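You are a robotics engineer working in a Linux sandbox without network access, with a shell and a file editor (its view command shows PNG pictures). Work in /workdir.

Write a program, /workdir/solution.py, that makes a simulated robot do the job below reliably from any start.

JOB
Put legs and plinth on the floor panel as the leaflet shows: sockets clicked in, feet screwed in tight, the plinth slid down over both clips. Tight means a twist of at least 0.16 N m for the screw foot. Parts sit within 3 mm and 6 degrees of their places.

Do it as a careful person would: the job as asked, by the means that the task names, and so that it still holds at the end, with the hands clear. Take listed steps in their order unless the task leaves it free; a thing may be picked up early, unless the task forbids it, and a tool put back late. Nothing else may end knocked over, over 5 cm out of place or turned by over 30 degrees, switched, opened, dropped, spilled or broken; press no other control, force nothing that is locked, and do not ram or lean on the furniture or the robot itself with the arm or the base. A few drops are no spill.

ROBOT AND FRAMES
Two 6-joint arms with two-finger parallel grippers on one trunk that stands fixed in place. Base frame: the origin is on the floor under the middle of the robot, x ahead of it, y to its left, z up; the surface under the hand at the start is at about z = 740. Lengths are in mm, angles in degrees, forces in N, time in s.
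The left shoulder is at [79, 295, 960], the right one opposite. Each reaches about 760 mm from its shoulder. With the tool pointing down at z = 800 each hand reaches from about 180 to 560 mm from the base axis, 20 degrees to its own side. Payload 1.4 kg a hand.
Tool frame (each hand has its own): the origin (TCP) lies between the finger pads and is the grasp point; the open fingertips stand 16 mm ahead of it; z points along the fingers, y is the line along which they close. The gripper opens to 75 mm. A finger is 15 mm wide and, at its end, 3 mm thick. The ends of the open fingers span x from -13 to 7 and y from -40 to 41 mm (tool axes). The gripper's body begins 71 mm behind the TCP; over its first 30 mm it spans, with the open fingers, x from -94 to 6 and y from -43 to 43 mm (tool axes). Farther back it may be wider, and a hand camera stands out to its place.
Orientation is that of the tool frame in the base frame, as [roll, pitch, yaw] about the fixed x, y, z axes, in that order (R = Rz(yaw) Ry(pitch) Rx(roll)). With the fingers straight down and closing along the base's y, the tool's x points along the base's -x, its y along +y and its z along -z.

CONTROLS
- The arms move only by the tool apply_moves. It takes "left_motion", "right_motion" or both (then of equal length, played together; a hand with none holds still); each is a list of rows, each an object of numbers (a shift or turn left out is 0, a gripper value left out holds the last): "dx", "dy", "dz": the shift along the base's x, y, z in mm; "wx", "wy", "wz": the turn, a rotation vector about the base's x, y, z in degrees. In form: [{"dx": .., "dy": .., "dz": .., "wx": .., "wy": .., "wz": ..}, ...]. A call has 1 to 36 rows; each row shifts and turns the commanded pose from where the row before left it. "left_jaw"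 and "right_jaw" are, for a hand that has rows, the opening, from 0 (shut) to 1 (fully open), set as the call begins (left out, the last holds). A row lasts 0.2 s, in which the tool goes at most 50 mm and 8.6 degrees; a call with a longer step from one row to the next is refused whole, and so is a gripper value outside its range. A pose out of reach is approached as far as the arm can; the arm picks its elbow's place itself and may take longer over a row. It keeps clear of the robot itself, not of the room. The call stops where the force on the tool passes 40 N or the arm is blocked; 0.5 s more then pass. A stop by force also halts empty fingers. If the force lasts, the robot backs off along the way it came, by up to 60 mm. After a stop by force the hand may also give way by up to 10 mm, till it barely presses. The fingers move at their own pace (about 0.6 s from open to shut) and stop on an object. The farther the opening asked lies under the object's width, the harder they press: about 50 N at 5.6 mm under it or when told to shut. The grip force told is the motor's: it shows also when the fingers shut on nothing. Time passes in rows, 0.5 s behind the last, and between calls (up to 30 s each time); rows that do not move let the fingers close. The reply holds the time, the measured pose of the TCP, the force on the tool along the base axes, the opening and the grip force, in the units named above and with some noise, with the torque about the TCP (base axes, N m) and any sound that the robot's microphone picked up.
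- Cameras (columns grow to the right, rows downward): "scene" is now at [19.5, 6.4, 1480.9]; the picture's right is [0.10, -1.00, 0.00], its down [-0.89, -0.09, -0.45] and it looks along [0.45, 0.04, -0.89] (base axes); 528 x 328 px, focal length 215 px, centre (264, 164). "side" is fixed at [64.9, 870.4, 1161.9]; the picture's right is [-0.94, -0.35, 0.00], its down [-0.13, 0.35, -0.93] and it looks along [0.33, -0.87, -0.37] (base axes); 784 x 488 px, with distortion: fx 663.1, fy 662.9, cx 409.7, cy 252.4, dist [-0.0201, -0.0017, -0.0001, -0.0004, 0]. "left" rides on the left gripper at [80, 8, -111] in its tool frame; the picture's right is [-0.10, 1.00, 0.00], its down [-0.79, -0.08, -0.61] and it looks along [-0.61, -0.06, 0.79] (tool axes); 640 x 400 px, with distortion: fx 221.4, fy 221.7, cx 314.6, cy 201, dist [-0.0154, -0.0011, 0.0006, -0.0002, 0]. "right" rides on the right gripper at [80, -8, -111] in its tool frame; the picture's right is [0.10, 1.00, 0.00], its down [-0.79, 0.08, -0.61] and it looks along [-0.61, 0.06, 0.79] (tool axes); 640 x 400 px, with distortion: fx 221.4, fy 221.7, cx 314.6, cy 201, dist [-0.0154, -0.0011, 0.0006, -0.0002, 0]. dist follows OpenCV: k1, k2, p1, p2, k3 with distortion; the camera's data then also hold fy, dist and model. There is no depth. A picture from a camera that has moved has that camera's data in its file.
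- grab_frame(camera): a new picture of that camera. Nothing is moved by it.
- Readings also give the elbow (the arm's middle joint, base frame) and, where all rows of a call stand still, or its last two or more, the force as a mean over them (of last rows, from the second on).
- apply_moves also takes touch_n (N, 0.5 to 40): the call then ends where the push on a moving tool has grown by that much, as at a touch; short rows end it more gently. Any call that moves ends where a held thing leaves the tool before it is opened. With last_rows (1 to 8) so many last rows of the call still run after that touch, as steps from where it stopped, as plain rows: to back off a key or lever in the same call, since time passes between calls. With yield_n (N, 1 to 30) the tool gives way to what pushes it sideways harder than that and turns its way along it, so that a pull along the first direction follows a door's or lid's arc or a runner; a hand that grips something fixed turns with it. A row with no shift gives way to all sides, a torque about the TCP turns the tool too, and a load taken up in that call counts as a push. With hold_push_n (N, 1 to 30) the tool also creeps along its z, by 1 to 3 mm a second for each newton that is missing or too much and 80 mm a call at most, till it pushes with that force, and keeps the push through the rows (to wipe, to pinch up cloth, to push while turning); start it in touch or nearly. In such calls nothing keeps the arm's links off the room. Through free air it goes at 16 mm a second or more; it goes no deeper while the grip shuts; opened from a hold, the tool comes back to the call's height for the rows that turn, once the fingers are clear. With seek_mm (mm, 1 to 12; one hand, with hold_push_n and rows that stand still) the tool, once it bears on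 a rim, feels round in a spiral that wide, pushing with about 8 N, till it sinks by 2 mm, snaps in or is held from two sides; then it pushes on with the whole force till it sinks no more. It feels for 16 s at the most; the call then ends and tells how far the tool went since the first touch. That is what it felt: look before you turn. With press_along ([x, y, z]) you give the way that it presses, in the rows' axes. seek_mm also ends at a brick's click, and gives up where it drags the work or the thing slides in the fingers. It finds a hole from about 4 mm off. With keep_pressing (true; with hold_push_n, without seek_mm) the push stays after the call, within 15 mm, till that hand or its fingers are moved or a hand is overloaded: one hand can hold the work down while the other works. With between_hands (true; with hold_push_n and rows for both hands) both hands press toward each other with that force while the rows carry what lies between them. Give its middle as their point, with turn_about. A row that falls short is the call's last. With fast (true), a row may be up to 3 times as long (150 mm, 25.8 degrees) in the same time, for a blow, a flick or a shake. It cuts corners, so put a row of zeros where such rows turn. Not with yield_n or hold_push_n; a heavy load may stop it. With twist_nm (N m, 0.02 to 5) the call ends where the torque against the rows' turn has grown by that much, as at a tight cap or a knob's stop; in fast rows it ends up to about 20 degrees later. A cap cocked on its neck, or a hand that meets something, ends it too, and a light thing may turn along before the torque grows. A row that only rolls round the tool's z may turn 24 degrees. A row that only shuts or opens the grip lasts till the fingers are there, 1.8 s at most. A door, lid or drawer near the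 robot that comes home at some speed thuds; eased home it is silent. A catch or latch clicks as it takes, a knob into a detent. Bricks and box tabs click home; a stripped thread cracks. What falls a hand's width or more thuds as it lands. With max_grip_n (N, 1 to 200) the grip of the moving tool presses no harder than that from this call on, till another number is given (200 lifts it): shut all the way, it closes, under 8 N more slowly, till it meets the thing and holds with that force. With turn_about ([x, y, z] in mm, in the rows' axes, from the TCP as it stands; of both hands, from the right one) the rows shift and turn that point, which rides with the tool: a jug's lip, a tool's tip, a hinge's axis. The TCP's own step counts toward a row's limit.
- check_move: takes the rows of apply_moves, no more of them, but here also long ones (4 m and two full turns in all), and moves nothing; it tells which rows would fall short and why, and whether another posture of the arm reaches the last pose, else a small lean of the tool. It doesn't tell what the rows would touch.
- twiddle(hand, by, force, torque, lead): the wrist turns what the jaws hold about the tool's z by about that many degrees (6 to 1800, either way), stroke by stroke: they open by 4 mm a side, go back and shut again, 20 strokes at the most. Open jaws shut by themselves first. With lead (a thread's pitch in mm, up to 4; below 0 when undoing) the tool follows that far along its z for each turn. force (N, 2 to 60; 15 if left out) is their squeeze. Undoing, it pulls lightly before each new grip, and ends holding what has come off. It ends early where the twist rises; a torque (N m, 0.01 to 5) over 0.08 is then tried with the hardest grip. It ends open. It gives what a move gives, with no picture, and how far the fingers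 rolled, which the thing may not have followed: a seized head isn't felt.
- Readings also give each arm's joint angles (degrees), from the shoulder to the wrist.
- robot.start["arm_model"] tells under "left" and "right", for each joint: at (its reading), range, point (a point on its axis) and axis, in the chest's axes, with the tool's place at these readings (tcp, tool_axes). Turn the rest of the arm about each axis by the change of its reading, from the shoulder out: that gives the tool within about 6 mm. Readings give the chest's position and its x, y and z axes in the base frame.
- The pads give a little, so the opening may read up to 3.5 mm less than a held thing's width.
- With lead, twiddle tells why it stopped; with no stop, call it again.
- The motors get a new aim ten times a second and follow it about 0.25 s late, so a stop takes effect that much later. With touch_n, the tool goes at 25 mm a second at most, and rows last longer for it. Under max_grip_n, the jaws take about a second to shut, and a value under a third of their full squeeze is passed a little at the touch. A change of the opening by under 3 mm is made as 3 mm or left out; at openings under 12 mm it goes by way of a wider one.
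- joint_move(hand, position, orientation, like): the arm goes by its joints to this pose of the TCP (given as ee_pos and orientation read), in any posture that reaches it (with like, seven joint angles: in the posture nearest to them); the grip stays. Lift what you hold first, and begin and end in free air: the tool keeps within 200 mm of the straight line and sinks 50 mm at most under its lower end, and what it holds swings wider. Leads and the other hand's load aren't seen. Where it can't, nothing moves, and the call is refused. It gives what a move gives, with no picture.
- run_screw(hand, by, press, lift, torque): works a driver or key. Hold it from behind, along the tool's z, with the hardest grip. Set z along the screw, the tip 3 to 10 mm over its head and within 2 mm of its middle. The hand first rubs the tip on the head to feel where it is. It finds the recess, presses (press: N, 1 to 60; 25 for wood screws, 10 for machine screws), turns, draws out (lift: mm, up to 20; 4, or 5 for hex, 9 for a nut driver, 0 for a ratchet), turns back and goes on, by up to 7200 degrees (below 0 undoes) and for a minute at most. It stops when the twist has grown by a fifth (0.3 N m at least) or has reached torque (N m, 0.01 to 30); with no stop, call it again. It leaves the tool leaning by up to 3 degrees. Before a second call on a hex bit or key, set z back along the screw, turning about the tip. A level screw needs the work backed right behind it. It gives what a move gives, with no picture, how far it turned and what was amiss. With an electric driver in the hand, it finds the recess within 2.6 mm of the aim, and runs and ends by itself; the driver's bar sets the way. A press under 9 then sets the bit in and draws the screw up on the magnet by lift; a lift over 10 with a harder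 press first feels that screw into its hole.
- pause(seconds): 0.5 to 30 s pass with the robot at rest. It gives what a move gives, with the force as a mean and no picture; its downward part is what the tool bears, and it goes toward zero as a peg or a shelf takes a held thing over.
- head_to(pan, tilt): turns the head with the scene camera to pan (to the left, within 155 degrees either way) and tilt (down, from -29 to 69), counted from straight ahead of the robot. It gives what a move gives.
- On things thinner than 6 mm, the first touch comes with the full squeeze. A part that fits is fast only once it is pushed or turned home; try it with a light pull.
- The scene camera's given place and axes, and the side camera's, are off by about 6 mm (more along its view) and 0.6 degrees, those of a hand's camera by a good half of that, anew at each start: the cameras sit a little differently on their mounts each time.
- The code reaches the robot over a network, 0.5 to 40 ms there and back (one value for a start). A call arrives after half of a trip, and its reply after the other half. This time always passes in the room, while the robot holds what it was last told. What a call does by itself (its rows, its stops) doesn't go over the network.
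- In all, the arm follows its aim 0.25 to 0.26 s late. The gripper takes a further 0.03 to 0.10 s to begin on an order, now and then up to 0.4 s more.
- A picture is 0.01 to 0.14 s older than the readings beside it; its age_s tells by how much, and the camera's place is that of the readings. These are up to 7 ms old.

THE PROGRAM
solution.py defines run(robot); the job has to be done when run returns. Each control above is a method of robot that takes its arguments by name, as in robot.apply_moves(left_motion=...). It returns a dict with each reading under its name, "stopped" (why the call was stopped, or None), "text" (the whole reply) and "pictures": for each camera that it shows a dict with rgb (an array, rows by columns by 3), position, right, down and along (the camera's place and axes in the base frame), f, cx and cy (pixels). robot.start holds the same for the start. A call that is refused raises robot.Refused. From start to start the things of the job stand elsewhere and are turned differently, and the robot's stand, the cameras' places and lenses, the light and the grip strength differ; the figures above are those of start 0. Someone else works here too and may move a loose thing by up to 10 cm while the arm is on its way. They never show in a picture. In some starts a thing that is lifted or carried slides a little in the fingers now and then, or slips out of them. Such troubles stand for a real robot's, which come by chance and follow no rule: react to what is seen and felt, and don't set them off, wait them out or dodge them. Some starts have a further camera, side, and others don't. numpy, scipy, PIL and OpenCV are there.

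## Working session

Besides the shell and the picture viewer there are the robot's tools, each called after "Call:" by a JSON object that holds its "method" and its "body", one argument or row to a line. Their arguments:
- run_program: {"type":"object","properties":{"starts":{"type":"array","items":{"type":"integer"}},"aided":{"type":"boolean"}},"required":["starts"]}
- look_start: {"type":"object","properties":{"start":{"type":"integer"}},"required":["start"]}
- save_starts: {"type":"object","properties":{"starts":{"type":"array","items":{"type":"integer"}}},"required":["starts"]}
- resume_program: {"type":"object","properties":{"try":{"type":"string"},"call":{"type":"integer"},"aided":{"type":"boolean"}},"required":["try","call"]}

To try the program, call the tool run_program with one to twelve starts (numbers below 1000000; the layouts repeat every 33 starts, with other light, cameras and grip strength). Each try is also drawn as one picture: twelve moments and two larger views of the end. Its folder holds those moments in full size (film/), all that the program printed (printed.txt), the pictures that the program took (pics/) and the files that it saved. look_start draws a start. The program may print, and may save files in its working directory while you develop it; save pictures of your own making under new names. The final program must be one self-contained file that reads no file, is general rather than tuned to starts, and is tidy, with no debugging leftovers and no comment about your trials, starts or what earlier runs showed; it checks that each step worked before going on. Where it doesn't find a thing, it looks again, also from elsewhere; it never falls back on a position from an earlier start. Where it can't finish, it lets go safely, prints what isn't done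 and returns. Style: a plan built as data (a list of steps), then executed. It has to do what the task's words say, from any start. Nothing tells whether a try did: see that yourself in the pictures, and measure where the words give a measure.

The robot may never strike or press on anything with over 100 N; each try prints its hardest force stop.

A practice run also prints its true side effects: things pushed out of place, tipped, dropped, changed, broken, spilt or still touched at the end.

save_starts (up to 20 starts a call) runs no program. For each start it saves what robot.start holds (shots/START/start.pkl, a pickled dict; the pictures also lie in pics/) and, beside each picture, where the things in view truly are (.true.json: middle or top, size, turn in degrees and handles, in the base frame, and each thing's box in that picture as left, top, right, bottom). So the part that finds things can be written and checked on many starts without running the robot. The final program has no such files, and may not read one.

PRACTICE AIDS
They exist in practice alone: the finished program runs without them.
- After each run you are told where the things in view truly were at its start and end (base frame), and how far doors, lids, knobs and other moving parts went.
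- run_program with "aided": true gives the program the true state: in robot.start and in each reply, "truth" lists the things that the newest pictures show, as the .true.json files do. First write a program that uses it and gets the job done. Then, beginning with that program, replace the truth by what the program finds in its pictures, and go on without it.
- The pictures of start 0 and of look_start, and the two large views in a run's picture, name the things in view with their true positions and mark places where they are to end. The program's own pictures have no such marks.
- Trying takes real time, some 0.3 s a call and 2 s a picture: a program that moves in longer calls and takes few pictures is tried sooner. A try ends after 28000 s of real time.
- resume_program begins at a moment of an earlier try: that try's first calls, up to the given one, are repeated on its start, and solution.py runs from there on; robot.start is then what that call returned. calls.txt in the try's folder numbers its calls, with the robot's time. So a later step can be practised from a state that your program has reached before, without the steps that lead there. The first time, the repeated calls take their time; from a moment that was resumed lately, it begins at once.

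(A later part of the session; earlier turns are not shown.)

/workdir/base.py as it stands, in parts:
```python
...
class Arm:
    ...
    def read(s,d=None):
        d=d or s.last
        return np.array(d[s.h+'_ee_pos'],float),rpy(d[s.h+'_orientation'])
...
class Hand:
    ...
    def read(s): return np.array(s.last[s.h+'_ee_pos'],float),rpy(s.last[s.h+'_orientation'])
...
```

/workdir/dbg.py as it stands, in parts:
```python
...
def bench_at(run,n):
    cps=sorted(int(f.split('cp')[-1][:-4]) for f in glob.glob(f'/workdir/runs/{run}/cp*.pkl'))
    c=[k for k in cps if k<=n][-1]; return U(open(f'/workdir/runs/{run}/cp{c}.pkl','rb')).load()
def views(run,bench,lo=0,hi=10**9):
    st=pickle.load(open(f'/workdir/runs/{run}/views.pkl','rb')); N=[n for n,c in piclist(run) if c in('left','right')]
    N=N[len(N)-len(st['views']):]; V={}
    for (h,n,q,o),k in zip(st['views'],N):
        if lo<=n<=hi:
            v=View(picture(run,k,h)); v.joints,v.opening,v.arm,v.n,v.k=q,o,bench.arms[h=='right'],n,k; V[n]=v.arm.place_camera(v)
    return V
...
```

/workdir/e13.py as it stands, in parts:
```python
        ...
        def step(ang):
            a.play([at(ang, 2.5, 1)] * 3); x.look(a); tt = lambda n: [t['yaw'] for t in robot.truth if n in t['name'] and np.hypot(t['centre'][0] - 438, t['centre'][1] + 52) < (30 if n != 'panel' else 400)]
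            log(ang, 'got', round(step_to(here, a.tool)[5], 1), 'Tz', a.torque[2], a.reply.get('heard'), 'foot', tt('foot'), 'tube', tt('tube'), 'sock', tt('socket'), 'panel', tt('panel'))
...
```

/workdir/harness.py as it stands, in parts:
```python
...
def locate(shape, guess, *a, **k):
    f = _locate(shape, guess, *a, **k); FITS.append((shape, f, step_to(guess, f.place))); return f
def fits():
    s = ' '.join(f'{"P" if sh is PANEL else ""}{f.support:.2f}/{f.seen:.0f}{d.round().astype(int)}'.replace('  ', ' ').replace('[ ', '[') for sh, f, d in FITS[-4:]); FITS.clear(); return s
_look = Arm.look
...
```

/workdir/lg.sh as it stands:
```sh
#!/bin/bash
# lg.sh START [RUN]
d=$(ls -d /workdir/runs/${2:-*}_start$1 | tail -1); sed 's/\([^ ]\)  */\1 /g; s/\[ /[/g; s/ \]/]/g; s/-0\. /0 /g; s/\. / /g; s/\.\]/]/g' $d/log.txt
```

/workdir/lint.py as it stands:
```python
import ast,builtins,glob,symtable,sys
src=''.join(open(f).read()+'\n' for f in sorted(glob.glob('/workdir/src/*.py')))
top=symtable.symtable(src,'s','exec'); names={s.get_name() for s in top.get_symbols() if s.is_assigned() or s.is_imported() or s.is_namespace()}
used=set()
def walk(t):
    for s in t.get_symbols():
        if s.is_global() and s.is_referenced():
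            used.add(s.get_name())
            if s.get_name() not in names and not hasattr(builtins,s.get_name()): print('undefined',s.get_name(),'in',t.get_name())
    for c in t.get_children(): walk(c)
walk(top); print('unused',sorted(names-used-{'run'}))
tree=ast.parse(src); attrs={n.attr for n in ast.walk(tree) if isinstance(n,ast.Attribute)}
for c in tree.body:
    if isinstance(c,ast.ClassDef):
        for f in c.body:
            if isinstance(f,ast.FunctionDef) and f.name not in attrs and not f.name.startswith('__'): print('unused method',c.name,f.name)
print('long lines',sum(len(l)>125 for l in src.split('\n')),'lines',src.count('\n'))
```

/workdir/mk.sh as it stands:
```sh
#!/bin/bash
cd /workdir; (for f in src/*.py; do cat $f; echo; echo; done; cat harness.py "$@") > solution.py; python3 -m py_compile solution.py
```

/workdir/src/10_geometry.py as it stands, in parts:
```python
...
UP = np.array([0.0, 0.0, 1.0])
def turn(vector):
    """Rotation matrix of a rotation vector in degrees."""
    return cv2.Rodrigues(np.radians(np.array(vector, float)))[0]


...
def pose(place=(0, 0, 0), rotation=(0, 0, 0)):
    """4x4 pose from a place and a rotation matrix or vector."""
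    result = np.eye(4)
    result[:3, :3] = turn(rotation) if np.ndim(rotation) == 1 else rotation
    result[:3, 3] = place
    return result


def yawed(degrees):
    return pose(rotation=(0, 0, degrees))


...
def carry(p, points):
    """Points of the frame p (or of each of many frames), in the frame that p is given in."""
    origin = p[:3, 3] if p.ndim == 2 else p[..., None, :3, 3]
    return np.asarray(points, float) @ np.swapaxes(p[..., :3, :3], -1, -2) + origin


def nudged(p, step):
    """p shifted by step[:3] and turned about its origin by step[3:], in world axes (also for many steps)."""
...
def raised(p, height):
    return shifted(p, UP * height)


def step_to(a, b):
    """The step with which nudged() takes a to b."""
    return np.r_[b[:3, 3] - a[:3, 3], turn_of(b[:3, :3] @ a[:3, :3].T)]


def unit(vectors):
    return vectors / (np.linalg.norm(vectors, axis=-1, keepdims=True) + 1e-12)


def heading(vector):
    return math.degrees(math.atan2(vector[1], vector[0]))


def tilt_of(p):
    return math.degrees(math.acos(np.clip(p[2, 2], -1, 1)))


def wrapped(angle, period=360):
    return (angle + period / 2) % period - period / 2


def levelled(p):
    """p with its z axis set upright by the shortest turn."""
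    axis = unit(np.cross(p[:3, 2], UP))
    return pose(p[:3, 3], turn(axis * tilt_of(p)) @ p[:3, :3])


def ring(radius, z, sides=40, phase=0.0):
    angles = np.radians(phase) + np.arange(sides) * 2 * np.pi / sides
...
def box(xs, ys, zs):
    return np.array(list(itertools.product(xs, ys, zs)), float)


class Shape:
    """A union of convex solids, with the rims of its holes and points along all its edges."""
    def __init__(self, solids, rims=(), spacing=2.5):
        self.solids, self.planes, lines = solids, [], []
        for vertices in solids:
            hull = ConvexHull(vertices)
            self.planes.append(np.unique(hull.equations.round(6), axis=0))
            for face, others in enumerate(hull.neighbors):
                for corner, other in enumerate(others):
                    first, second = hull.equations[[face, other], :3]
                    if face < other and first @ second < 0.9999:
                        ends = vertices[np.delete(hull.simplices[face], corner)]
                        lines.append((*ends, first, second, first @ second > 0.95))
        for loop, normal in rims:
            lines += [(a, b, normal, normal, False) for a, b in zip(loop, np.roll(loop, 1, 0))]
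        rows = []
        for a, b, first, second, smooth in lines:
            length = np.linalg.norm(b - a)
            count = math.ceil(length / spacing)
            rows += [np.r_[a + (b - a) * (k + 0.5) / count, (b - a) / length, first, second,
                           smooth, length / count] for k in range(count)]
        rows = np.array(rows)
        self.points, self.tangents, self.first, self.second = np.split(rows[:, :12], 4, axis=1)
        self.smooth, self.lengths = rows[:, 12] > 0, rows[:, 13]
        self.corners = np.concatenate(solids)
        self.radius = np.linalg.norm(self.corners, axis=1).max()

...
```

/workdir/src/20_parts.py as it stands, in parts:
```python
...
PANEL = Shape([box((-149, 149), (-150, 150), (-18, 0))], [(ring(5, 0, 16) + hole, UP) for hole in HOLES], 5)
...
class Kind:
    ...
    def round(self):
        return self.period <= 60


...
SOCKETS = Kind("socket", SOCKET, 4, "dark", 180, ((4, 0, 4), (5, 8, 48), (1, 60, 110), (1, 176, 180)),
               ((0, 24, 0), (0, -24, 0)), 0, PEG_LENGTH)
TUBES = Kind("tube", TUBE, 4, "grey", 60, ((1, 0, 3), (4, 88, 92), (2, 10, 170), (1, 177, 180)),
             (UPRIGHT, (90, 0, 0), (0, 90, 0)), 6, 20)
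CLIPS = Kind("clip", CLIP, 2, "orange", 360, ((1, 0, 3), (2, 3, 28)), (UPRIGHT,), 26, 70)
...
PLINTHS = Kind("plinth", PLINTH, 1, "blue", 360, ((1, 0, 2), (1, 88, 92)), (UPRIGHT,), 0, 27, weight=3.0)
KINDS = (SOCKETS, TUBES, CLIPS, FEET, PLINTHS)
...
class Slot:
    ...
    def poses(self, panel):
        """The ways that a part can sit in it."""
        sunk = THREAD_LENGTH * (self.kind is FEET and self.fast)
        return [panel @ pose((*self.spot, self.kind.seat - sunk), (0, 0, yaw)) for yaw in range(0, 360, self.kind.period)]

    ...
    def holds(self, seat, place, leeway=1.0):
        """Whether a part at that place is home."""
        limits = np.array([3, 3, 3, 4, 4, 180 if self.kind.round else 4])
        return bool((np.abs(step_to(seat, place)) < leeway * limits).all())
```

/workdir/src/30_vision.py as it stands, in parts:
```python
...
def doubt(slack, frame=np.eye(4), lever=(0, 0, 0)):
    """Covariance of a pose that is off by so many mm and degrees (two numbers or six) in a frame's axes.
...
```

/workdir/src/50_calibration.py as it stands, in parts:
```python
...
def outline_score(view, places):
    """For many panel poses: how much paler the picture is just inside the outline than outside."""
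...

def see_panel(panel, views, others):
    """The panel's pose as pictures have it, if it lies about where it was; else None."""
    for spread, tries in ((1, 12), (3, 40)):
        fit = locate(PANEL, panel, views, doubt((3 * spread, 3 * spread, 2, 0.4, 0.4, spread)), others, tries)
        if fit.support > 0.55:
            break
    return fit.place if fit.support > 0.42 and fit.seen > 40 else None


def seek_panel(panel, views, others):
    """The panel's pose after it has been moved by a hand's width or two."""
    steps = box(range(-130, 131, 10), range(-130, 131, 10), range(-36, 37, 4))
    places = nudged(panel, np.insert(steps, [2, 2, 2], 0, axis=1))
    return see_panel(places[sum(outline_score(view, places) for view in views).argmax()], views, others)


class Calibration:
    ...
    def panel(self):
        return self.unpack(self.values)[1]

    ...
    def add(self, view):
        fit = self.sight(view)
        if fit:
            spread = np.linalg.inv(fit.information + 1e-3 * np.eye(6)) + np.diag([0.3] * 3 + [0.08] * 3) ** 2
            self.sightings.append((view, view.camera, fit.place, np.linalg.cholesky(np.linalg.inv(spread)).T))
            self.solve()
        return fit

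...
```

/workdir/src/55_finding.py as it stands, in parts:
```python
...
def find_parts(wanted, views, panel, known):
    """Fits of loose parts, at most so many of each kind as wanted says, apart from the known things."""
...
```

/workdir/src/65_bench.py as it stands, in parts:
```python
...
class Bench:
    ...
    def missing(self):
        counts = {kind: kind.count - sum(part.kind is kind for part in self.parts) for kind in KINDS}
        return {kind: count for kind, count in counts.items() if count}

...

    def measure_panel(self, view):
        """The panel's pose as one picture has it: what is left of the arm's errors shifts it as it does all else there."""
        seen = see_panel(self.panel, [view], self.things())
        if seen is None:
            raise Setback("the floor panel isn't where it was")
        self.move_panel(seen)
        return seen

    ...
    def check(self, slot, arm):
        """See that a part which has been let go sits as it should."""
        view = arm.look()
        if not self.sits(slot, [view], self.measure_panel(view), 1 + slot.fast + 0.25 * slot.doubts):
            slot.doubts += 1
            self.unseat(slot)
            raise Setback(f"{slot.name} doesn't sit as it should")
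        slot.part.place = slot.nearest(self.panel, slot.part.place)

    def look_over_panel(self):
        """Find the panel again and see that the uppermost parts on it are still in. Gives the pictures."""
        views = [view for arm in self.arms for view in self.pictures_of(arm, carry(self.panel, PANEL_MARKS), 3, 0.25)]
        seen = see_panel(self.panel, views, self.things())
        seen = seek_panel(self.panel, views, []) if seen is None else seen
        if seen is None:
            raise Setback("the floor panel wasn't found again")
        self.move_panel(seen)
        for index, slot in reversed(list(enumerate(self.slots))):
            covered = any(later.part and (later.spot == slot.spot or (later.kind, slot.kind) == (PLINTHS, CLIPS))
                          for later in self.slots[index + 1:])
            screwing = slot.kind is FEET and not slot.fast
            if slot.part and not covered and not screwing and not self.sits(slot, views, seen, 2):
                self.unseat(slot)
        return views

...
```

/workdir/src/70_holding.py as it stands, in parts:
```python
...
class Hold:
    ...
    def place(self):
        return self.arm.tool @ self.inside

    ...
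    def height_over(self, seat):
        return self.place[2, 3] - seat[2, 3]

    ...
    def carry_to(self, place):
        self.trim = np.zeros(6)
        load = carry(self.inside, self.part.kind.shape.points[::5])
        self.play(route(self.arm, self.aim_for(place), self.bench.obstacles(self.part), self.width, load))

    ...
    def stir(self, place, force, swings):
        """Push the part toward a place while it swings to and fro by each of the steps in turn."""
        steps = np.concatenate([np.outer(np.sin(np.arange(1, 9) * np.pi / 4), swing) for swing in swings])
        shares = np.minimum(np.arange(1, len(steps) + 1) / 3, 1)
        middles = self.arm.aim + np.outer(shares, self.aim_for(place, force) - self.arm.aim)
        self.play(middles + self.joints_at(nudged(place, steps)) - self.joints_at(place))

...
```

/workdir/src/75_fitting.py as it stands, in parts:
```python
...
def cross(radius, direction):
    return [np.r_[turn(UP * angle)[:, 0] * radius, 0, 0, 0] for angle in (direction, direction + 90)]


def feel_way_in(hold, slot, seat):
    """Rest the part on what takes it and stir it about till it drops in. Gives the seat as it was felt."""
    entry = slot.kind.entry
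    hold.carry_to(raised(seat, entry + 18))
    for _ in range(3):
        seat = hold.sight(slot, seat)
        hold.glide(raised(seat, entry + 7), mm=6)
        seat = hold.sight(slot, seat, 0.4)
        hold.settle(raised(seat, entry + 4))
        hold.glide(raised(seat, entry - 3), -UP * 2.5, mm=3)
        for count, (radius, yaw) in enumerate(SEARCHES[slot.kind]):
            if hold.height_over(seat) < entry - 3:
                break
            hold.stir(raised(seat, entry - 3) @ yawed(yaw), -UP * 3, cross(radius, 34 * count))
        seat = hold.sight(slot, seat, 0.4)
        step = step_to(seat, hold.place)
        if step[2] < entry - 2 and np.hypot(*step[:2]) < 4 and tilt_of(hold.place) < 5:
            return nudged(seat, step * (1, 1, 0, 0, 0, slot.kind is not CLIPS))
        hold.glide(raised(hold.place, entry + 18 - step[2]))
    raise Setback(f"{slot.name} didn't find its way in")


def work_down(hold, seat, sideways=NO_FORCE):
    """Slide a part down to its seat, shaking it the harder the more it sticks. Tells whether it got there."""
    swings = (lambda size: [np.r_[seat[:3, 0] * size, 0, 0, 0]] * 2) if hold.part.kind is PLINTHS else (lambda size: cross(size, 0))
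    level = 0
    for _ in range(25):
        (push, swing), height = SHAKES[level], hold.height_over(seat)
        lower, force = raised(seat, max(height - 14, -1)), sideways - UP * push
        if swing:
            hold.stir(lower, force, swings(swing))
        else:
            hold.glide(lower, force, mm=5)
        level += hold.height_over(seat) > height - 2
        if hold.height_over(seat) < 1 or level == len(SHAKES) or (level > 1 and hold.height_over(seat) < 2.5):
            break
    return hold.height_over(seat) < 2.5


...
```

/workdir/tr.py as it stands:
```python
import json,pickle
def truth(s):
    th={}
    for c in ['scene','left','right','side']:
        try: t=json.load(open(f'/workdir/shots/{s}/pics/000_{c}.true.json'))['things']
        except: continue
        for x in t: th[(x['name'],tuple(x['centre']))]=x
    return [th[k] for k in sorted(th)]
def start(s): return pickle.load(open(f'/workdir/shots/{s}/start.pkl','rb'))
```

View /workdir/start0/pics/000_side.png

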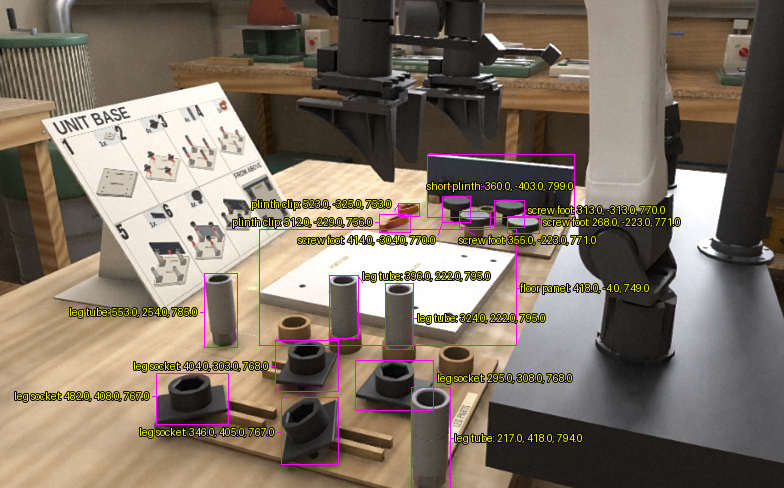

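```bash
cd /workdir && python3 - <<'E'
import re
def sub(f,a,b,n=1):
    s=open(f).read(); assert s.count(a)>=1,(f,a); assert n==0 or s.count(a)==n,(f,a,s.count(a)); open(f,'w').write(s.replace(a,b))
open('ed.py','w').write('''def sub(f,a,b,n=1):
    f='/workdir/src/'+f if not f.startswith('/') and f[0].isdigit() else f
    s=open(f).read(); assert s.count(a)>=1,(f,a); assert n==0 or s.count(a)==n,(f,a,s.count(a)); open(f,'w').write(s.replace(a,b))
''')
from ed import sub
sub('10_geometry.py','''def levelled(p):
    """p with its z axis set upright by the shortest turn."""
    axis = unit(np.cross(p[:3, 2], UP))
    return pose(p[:3, 3], turn(axis * tilt_of(p)) @ p[:3, :3])


''','')
sub('10_geometry.py',"self.solids, self.planes, lines = solids, [], []","self.solids, self.rims, self.planes, lines = solids, rims, [], []")
sub('20_parts.py','''        return bool((np.abs(step_to(seat, place)) < leeway * limits).all())''','''        return bool((np.abs(step_to(seat, place)) < leeway * limits).all())


@functools.cache
def panel_with(slots):
    """The panel and the parts in these slots as one shape."""
    things = [(PANEL, pose()), *((slot.kind.shape, slot.poses(pose())[0]) for slot in slots)]
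    return Shape([carry(place, solid) for shape, place in things for solid in shape.solids],
                 [(carry(place, loop), normal) for shape, place in things for loop, normal in shape.rims], 4)''')
sub('50_calibration.py','''def see_panel(panel, views, others):
    """The panel's pose as pictures have it, if it lies about where it was; else None."""
    for spread, tries in ((1, 12), (3, 40)):
        fit = locate(PANEL, panel, views, doubt((3 * spread, 3 * spread, 2, 0.4, 0.4, spread)), others, tries)
        if fit.support > 0.55:
            break
    return fit.place if fit.support > 0.42 and fit.seen > 40 else None


def seek_panel(panel, views, others):
    """The panel's pose after it has been moved by a hand's width or two."""
    steps = box(range(-130, 131, 10), range(-130, 131, 10), range(-36, 37, 4))
    places = nudged(panel, np.insert(steps, [2, 2, 2], 0, axis=1))
    return see_panel(places[sum(outline_score(view, places) for view in views).argmax()], views, others)
''','''def see_panel(shape, panel, views, others):
    """The panel's pose as pictures have it, if it lies about where it was; else None."""
    for spread, tries in ((1, 12), (3, 40)):
        fit = locate(shape, panel, views, doubt((3 * spread, 3 * spread, 2, 0.4, 0.4, spread)), others, tries)
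        if fit.support > 0.55:
            break
    return fit.place if fit.support > 0.42 and fit.seen > 20 else None


def seek_panel(shape, panel, views):
    """The panel's pose after it has been moved by a hand's width or two."""
    steps = box(range(-130, 131, 10), range(-130, 131, 10), range(-36, 37, 4))
    places = nudged(panel, np.insert(steps, [2, 2, 2], 0, axis=1))
    return see_panel(shape, places[sum(outline_score(view, places) for view in views).argmax()], views, [])
''')
sub('65_bench.py','''    def measure_panel(self, view):
        """The panel's pose as one picture has it: what is left of the arm's errors shifts it as it does all else there."""
        seen = see_panel(self.panel, [view], self.things())
        if seen is None:
''','''    def measure_panel(self, view, but=None):
        """The panel's pose as one picture has it: what is left of the arm's errors shifts it as it does all else there."""
        marks = tuple(slot for slot in self.slots if slot.kind in (SOCKETS, TUBES) and slot.part not in (None, but))
        others = [(part.kind.shape, part.place) for part in self.parts if all(slot.part is not part for slot in marks)]
        seen = see_panel(panel_with(marks), self.panel, [view], others)
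        if seen is None:
''')
sub('65_bench.py',"self.measure_panel(view), 1 + slot.fast","self.measure_panel(view, slot.part), 1 + slot.fast")
sub('65_bench.py','''        seen = see_panel(self.panel, views, self.things())
        seen = seek_panel(self.panel, views, []) if seen is None else seen
''','''        seen = see_panel(PANEL, self.panel, views, self.things())
        if seen is None:
            seen = seek_panel(panel_with(tuple(slot for slot in self.slots if slot.part)), self.panel, views)
''')
sub('75_fitting.py','''    entry = slot.kind.entry
    hold.carry_to(raised(seat, entry + 18))''','''    entry = slot.kind.entry
    inside = entry - (9 if slot.kind is TUBES else 3)  # a tube also sinks a little when its flats don't match
    hold.carry_to(raised(seat, entry + 18))''')
sub('75_fitting.py','''            if hold.height_over(seat) < entry - 3:
                break
            hold.stir(raised(seat, entry - 3) @ yawed(yaw), -UP * 3, cross(radius, 34 * count))''','''            height = hold.height_over(seat)
            if height < inside:
                break
            hold.stir(raised(seat, min(entry, height) - 3) @ yawed(yaw), -UP * 3, cross(radius, 34 * count))''')
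sub('75_fitting.py',"if step[2] < entry - 2 and np.hypot","if step[2] < inside + 1 and np.hypot")
sub('harness.py','''f'{"P" if sh is PANEL else ""}''','''f'{"" if sh in [k.shape for k in KINDS] else "P"}''')
E
./lg.sh 0 024 | cut -c1-190 | grep -v plan_move | grep -n -A14 'put in tube' | head -70
echo "RESUME=('024_start32',416)" > o_r.py; ./mk.sh o_r.py; python3 lint.py; sed -n 410,420p runs/024_start32/calls.txt | cut -c1-150
```

```text
124:== put in tube 1 #246 t=466.9 real=471
125-put_in( tube 1 ) #246
126- choose_part #246 tube<[404.4 225.6 748.2] y-55 t0> Move(4.2 left w33 at goal [-3 -20 -17] <[512.8 101.4 764] y-32 t0> last)
127- confirm #248 True tube<[405.9 225.9 747.9] y-75 t0> 0.60/140[2 0 0 0 0 -20] 0.32/148[1 -1 -2 3 3 -12] TRUE d[10 4 -2] y-90 t0
128- confirm #250 True tube<[404.4 225.4 748.1] y-76 t1> 0.48/143[-2 -1 0 0 1 -2] 0.28/144[0 0 0 0 1 0] TRUE d[9 3 -2] y-90 t0
129- take #254 o32.0 e[-0.9 0.2 -1.1 -0.1 0.1 -0.2] tool [0 -19 -2]
130- lift_off #256 0.45/139[3 0 1 0 -1 -1] 0.53/133[2 0 1 0 -1 -14] TRUE d[10 4 -1] y-90 t0
131- sight #258 0.63/133[0 0 0 0 0 0] P0.84/88[-3 -1 0 0 0 0] e[3.3 2.2 40.8 0 0.2 0.6] F[-1.5 -0.1 -0.6]
132- sight #260 0.64/133[0 0 0 0 0 0] P0.84/87[0 0 1 0 0 0] e[-0.8 1.6 26 0.1 0.2 0.1] F[1.5 -0.7 -0.7]
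133- sight #264 0.66/115[0 0 0 0 0 0] P0.83/87[0 1 0 0 0 0] e[1.2 -0.5 12.3 -0.1 -0.2 -0.1] F[1.4 -0.7 0.8]
134- work_down #265 True e[0.1 -0.1 -0.4 0 0.1 -0.1] F[0.1 -0.1 2.8]
135- sits #270 True tube 1 P0.85/96[0 0 1 0 0 0] 0.68/101[0 0 -1 0 0 0] TRUE d[7 4 0] y-92 t0
136:== put in tube 2 #270 t=500.9 real=511
137-put_in( tube 2 ) #270
138- choose_part #270 tube<[564.7 257.7 737.1] y69 t1> Move(7.5 left w33 at goal [-17 -38 -46] <[499.5 -109.1 764] y27 t0> last)
139- confirm #272 True tube<[563.6 259 738.1] y69 t0> 0.62/168[-1 1 1 0 0 0] 0.38/169[-1 2 3 -1 -1 -2] TRUE d[11 5 -2] y9 t0
140- take #277 o31.5 e[0.6 -0.4 -0.3 0 -0.2 -0.2] tool [-2 -40 -6]
141- lift_off #279 0.60/151[0 0 2 0 0 0] TRUE d[10 4 -0] y9 t1
142- sight #281 0.63/148[0 0 -1 2 2 0] P0.89/48[0 1 0 0 0 0] e[0.5 0.3 41.1 2.2 1.7 -0.4] F[-0.3 0.8 -1.1]
143- sight #283 0.62/148[0 0 0 0 0 0] P0.88/54[0 1 0 0 0 0] e[-1 0.4 25.1 0.3 0.2 -0.4] F[1.4 -1.5 -0.8]
144- stir #287 6 e[-1.4 0.4 2.5 0.2 0.4 0.3] F[0.2 -0.2 4.3] (7s)
145- stir #288 7 e[1.6 -1.6 -0.4 -0.3 -0.2 0.2] F[1.3 -1.3 3.7] (6s)
146- sight #289 0.67/124[0 0 0 0 0 0] P0.85/55[0 1 -1 0 0 0] e[2.5 -1.1 16.4 0 0 8.5] F[1.3 -1.3 3.7]
147- stir #291 5 e[-0.6 -1.4 13.9 -0.4 -0.2 0.3] F[-3 1.5 5.9] (8s)
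148- stir #292 8 e[0 -0.7 14 -0.4 -0.4 0.2] F[-0.9 -0.8 7.3] (8s)
149- stir #293 8 e[-1 -0.6 13.2 -0.2 -0.2 0] F[-0.4 -0.9 10.9] (9s)
150- stir #294 5 e[-2.3 0.4 12.1 0 0 -0.4] F[-2.2 1.1 16.4] (9s)
--
178:== put in tube 3 #337 t=630.9 real=672
179-put_in( tube 3 ) #337
180- choose_part #337 tube<[333.8 226.8 746.7] y88 t1> Move(2.7 left w33 at goal [-4 -9 -47] <[329.3 110.8 764] y27 t0> last)
181- confirm #339 True tube<[333.6 225.7 748.9] y86 t1> 0.57/132[0 -1 2 -1 0 -2] 0.34/129[1 0 0 -1 4 14] TRUE d[9 4 -1] y-90 t0
182- take #345 o31.7 e[-0.1 -0.1 -0.5 -0.2 -0.1 0.1] tool [1 -11 12]
183- lift_off #347 0.61/132[1 1 1 1 0 2] TRUE d[10 4 -1] y-90 t1
184- sight #349 0.62/133[0 0 0 0 0 1] P0.65/259[2 -2 0 0 0 0] e[-0.3 3.2 42.9 0.1 -0.1 1.4] F[-0.8 0.8 0.3]
185- sight #351 0.62/133[0 0 0 0 0 0] P0.67/260[0 0 0 0 0 0] e[0.9 0.7 31.3 0.1 -0.2 0.6] F[0 0.5 -0.2]
186- sight #355 0.62/117[0 0 0 0 0 0] P0.71/261[0 0 0 0 0 0] e[1.2 -1 13.3 -0.4 -0.3 -0.4] F[0.8 0.5 -0.1]
187- work_down #356 True e[0.8 -0.3 0 -0.3 -0.1 0.1] F[0.6 -1.2 4.3]
188- sits #361 True tube 3 P0.68/267[1 -1 -1 0 0 0] 0.78/95[1 2 -1 0 1 0] TRUE d[8 2 -1] y-153 t1
189:== put in tube 4 #361 t=675.9 real=721
190-put_in( tube 4 ) #361
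191- choose_part #361 tube<[223.3 420.4 749.7] y160 t1> Move(5.7 left w33 at goal [-4 -9 -47] <[323.1 -102.3 764] y88 t0> last)
192- confirm #363 True tube<[226.4 422 749.1] y159 t1> 0.55/128[3 2 -1 1 -2 -1] 0.28/133[-2 -1 0 1 0 -16] TRUE d[9 4 0] y-140 t0
193- take #367 o31.1 e[0.5 -0.4 0.1 0.1 -0.1 -0.1] tool [2 -10 24]
194- lift_off #369 0.65/133[2 1 -1 0 0 1] TRUE d[10 5 -1] y-140 t0
195- sight #371 0.58/132[0 0 0 0 0 0] P0.75/119[-1 2 -1 0 0 0] e[0.7 -2.6 41.8 -0.2 0.4 0.3] F[-0.3 1.1 -1.2]
196- sight #373 0.62/132[0 0 0 0 0 0] P0.68/110[1 0 0 0 0 0] e[-0.5 1.4 26.2 0.2 0.3 0.5] F[2.4 -4 0.2]
197- sight #376 0.61/114[0 0 0 0 0 0] P0.67/106[-1 0 -1 0 0 0] e[0.4 0.2 13.4 -0.1 -0.2 0.1] F[0.8 -0.6 -0.1]
198- work_down #377 True e[-0.5 -1.5 0.5 -0.3 -0.3 -0] F[1 -0.9 1.2]
199- sits #382 True tube 4 P0.70/108[0 0 -1 0 0 0] 0.71/96[0 1 1 0 0 0] TRUE d[8 3 -1] y149 t0
200-== put in clip 1 #382 t=708.3 real=764
201-put_in( clip 1 ) #382
202- choose_part #382 clip<[520.8 -314.1 750.1] y-135 t15> Move(9.1 right w42 at goal [13 -39 36] <[510.1 101.2 784] y-93 t0> last)
203- confirm #385 True clip<[524.1 -312.7 747.2] y-139 t14> 0.69/135[3 1 -3 -1 -1 -3] TRUE d[8 6 -0] y41 t14
unused []
long lines 6 lines 2057
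410 692.3 s grab_frame
411 694.2 s apply_moves
412 694.9 s apply_moves
413 695.7 s apply_moves
414 697.0 s apply_moves
415 699.2 s apply_moves
416 699.2 s grab_frame
417 704.3 s apply_moves
418 704.3 s grab_frame
419 708.0 s apply_moves
420 708.0 s grab_frame
```

```bash
cd /workdir && python3 - <<'E'
from ed import sub
sub('75_fitting.py','''    swings = (lambda size: [np.r_[seat[:3, 0] * size, 0, 0, 0]] * 2) if hold.part.kind is PLINTHS else (lambda size: cross(size, 0))
    level = 0
''','''    along, across, about = np.r_[seat[:3, 0], 0, 0, 0], np.r_[seat[:3, 1], 0, 0, 0], np.r_[0, 0, 0, UP]
    ways = {PLINTHS: (along, along), TUBES: (along, across, about)}.get(hold.part.kind, (along, across))
    level = 0
''')
sub('75_fitting.py',"hold.stir(lower, force, swings(swing))","hold.stir(lower, force, swing * np.array(ways))")
E
cat > pe.py <<'E'
import os; os.environ['OMP_NUM_THREADS']='1'; os.environ['OPENBLAS_NUM_THREADS']='1'
from dbg import *
import tr,multiprocessing as mp
cv2.setNumThreads(1)
DS={int(d.split('start')[1]):d.split('/')[-1] for p in('024','025','026','028') for d in glob.glob(f'/workdir/runs/{p}_start*') if int(d.split('start')[1])<33}
def data(s):
    run=DS[s]; cps=sorted(int(f.split('cp')[-1][:-4]) for f in glob.glob(f'/workdir/runs/{run}/cp*.pkl'))
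    b=bench_at(run,cps[1]); V=list(views(run,b,0,cps[1]).values())[:28]; b.loose=[]
    T=tr.truth(s); off=b.panel[:3,3]-[*[t for t in T if 'panel' in t['name']][0]['centre'][:2],758]
    return b,V,[t for t in T if 'panel' not in t['name']],off
def compare(s,found,T,off):
    out=[];used=set()
    for kind,fit,merit in found:
        m=carry(fit.place,kind.middle)-off; c=[(np.linalg.norm(m-t['centre']),k) for k,t in enumerate(T) if t['name'].endswith(kind.name)]
        d,k=min(c); t=T[k]; tl=tilt_of(fit.place); dy=wrapped(heading(fit.place[:,0])-t['yaw']-180*(kind in(CLIPS,PLINTHS)),360 if kind in(CLIPS,PLINTHS) else 180) if not kind.round and t['tilt']<50 else 0
        if d<25: used.add(k)
        bad=d>7.5 or abs(tl-t['tilt'])>7 or abs(dy)>9
        out.append((bad,f"{'FALSE' if d>=25 else 'BAD' if bad else 'ok'} {kind.name} {m.round()} d{(m-t['centre']).round()} tilt {tl:.0f}/{t['tilt']} dy{dy:.0f} sup{fit.support:.2f} m{merit:.2f}",merit))
    out+=[(True,f"MISSED {t['name']} {t['centre']} t{t['tilt']}",9) for k,t in enumerate(T) if k not in used]
    return out
def one(s):
    t=time.time(); b,V,T,off=data(s)
    found=find_parts(b.missing(),V,b.panel,[(PANEL,b.panel)]); o=compare(s,found,T,off)
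    pickle.dump([(k.name,f.place,m) for k,f,m in found],open(f'v/found{s}.pkl','wb'))
    return f'{s} ({time.time()-t:.0f}s) least merit {min([m for bad,_,m in o if not bad]):.2f}'+''.join('\n   '+x for bad,x,_ in o if bad)
if __name__=='__main__':
    for r in mp.Pool(2).imap(one,[int(a) for a in sys.argv[1:]] or sorted(DS)): print(r,flush=True)
E
./mk.sh o_r.py; (python3 pe.py > v/pe.txt 2>&1 &)
```

```text
(no output)
```

Call:
{"method": "resume_program", "body": {
  "try": "024_start32",
  "call": 416,
  "aided": true
}}

```text
start 32: the program ran to its end; ended at 1357 s after 279 calls; force stops 0; side effects: plinth leg3 is still touched; picture: runs/027_start32/film.png
truly, at the start (base frame, mm): floor panel middle [360.0, 50.0, 749.0], turned -90.0 degrees; leg tube middle [215.0, 382.0, 794.0], turned 129.0 degrees; plinth clip middle [575.0, -206.0, 747.0], turned 137.0 degrees; leg tube middle [370.0, 242.0, 794.0], turned -81.0 degrees; plinth clip middle [457.0, -293.0, 756.0], turned 8.0 degrees; leg tube middle [376.0, 305.0, 794.0], turned 161.0 degrees; leg tube middle [553.0, 320.0, 785.0], turned -108.0 degrees; short plinth middle [353.0, -375.0, 799.0], turned 2.0 degrees; leg socket middle [340.0, 509.0, 758.0], turned -88.0 degrees; leg socket middle [503.0, 474.0, 763.0], turned -126.0 degrees; leg socket middle [356.0, 394.0, 767.0], turned -159.0 degrees; leg socket middle [447.0, 364.0, 768.0], turned -13.0 degrees; screw foot middle [256.0, -197.0, 771.0], turned -88.0 degrees; screw foot middle [258.0, -284.0, 771.0], turned -88.0 degrees; screw foot middle [343.0, -195.0, 771.0], turned -88.0 degrees; screw foot middle [345.0, -282.0, 771.0], turned -88.0 degrees
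truly, at the end (base frame, mm): floor panel middle [316.0, 104.0, 749.0], turned -122.0 degrees; leg tube middle [435.0, 143.0, 816.0], turned -2.0 degrees; plinth clip middle [335.0, -33.0, 791.0], turned 51.0 degrees; leg tube middle [286.0, 246.0, 809.0], turned -123.0 degrees; plinth clip middle [442.0, 142.0, 798.0], turned 60.0 degrees; leg tube middle [329.0, -27.0, 809.0], turned -2.0 degrees; leg tube middle [177.0, 67.0, 809.0], turned 178.0 degrees; short plinth middle [416.0, 36.0, 808.0], turned 58.0 degrees; leg socket middle [438.0, 150.0, 773.0], turned -122.0 degrees; leg socket middle [329.0, -27.0, 766.0], turned 58.0 degrees; leg socket middle [286.0, 246.0, 766.0], turned 58.0 degrees; leg socket middle [176.0, 68.0, 766.0], turned -122.0 degrees; screw foot middle [432.0, 138.0, 853.0], turned -84.0 degrees; screw foot middle [259.0, -284.0, 771.0], turned -89.0 degrees; screw foot middle [343.0, -194.0, 771.0], turned -89.0 degrees; screw foot middle [346.0, -281.0, 771.0], turned -89.0 degrees
screw foot 1 tight: foot 1 didn't get tight
find the panel and the parts: the floor panel wasn't found again
find the panel and the parts: the floor panel wasn't found again
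find the panel and the parts: the floor panel wasn't found again
find the panel and the parts: the floor panel wasn't found again
find the panel and the parts: the floor panel wasn't found again
find the panel and the parts: the floor panel wasn't found again
find the panel and the parts: the floor panel wasn't found again
Not done: foot 1, foot 2, foot 3, foot 4.
```

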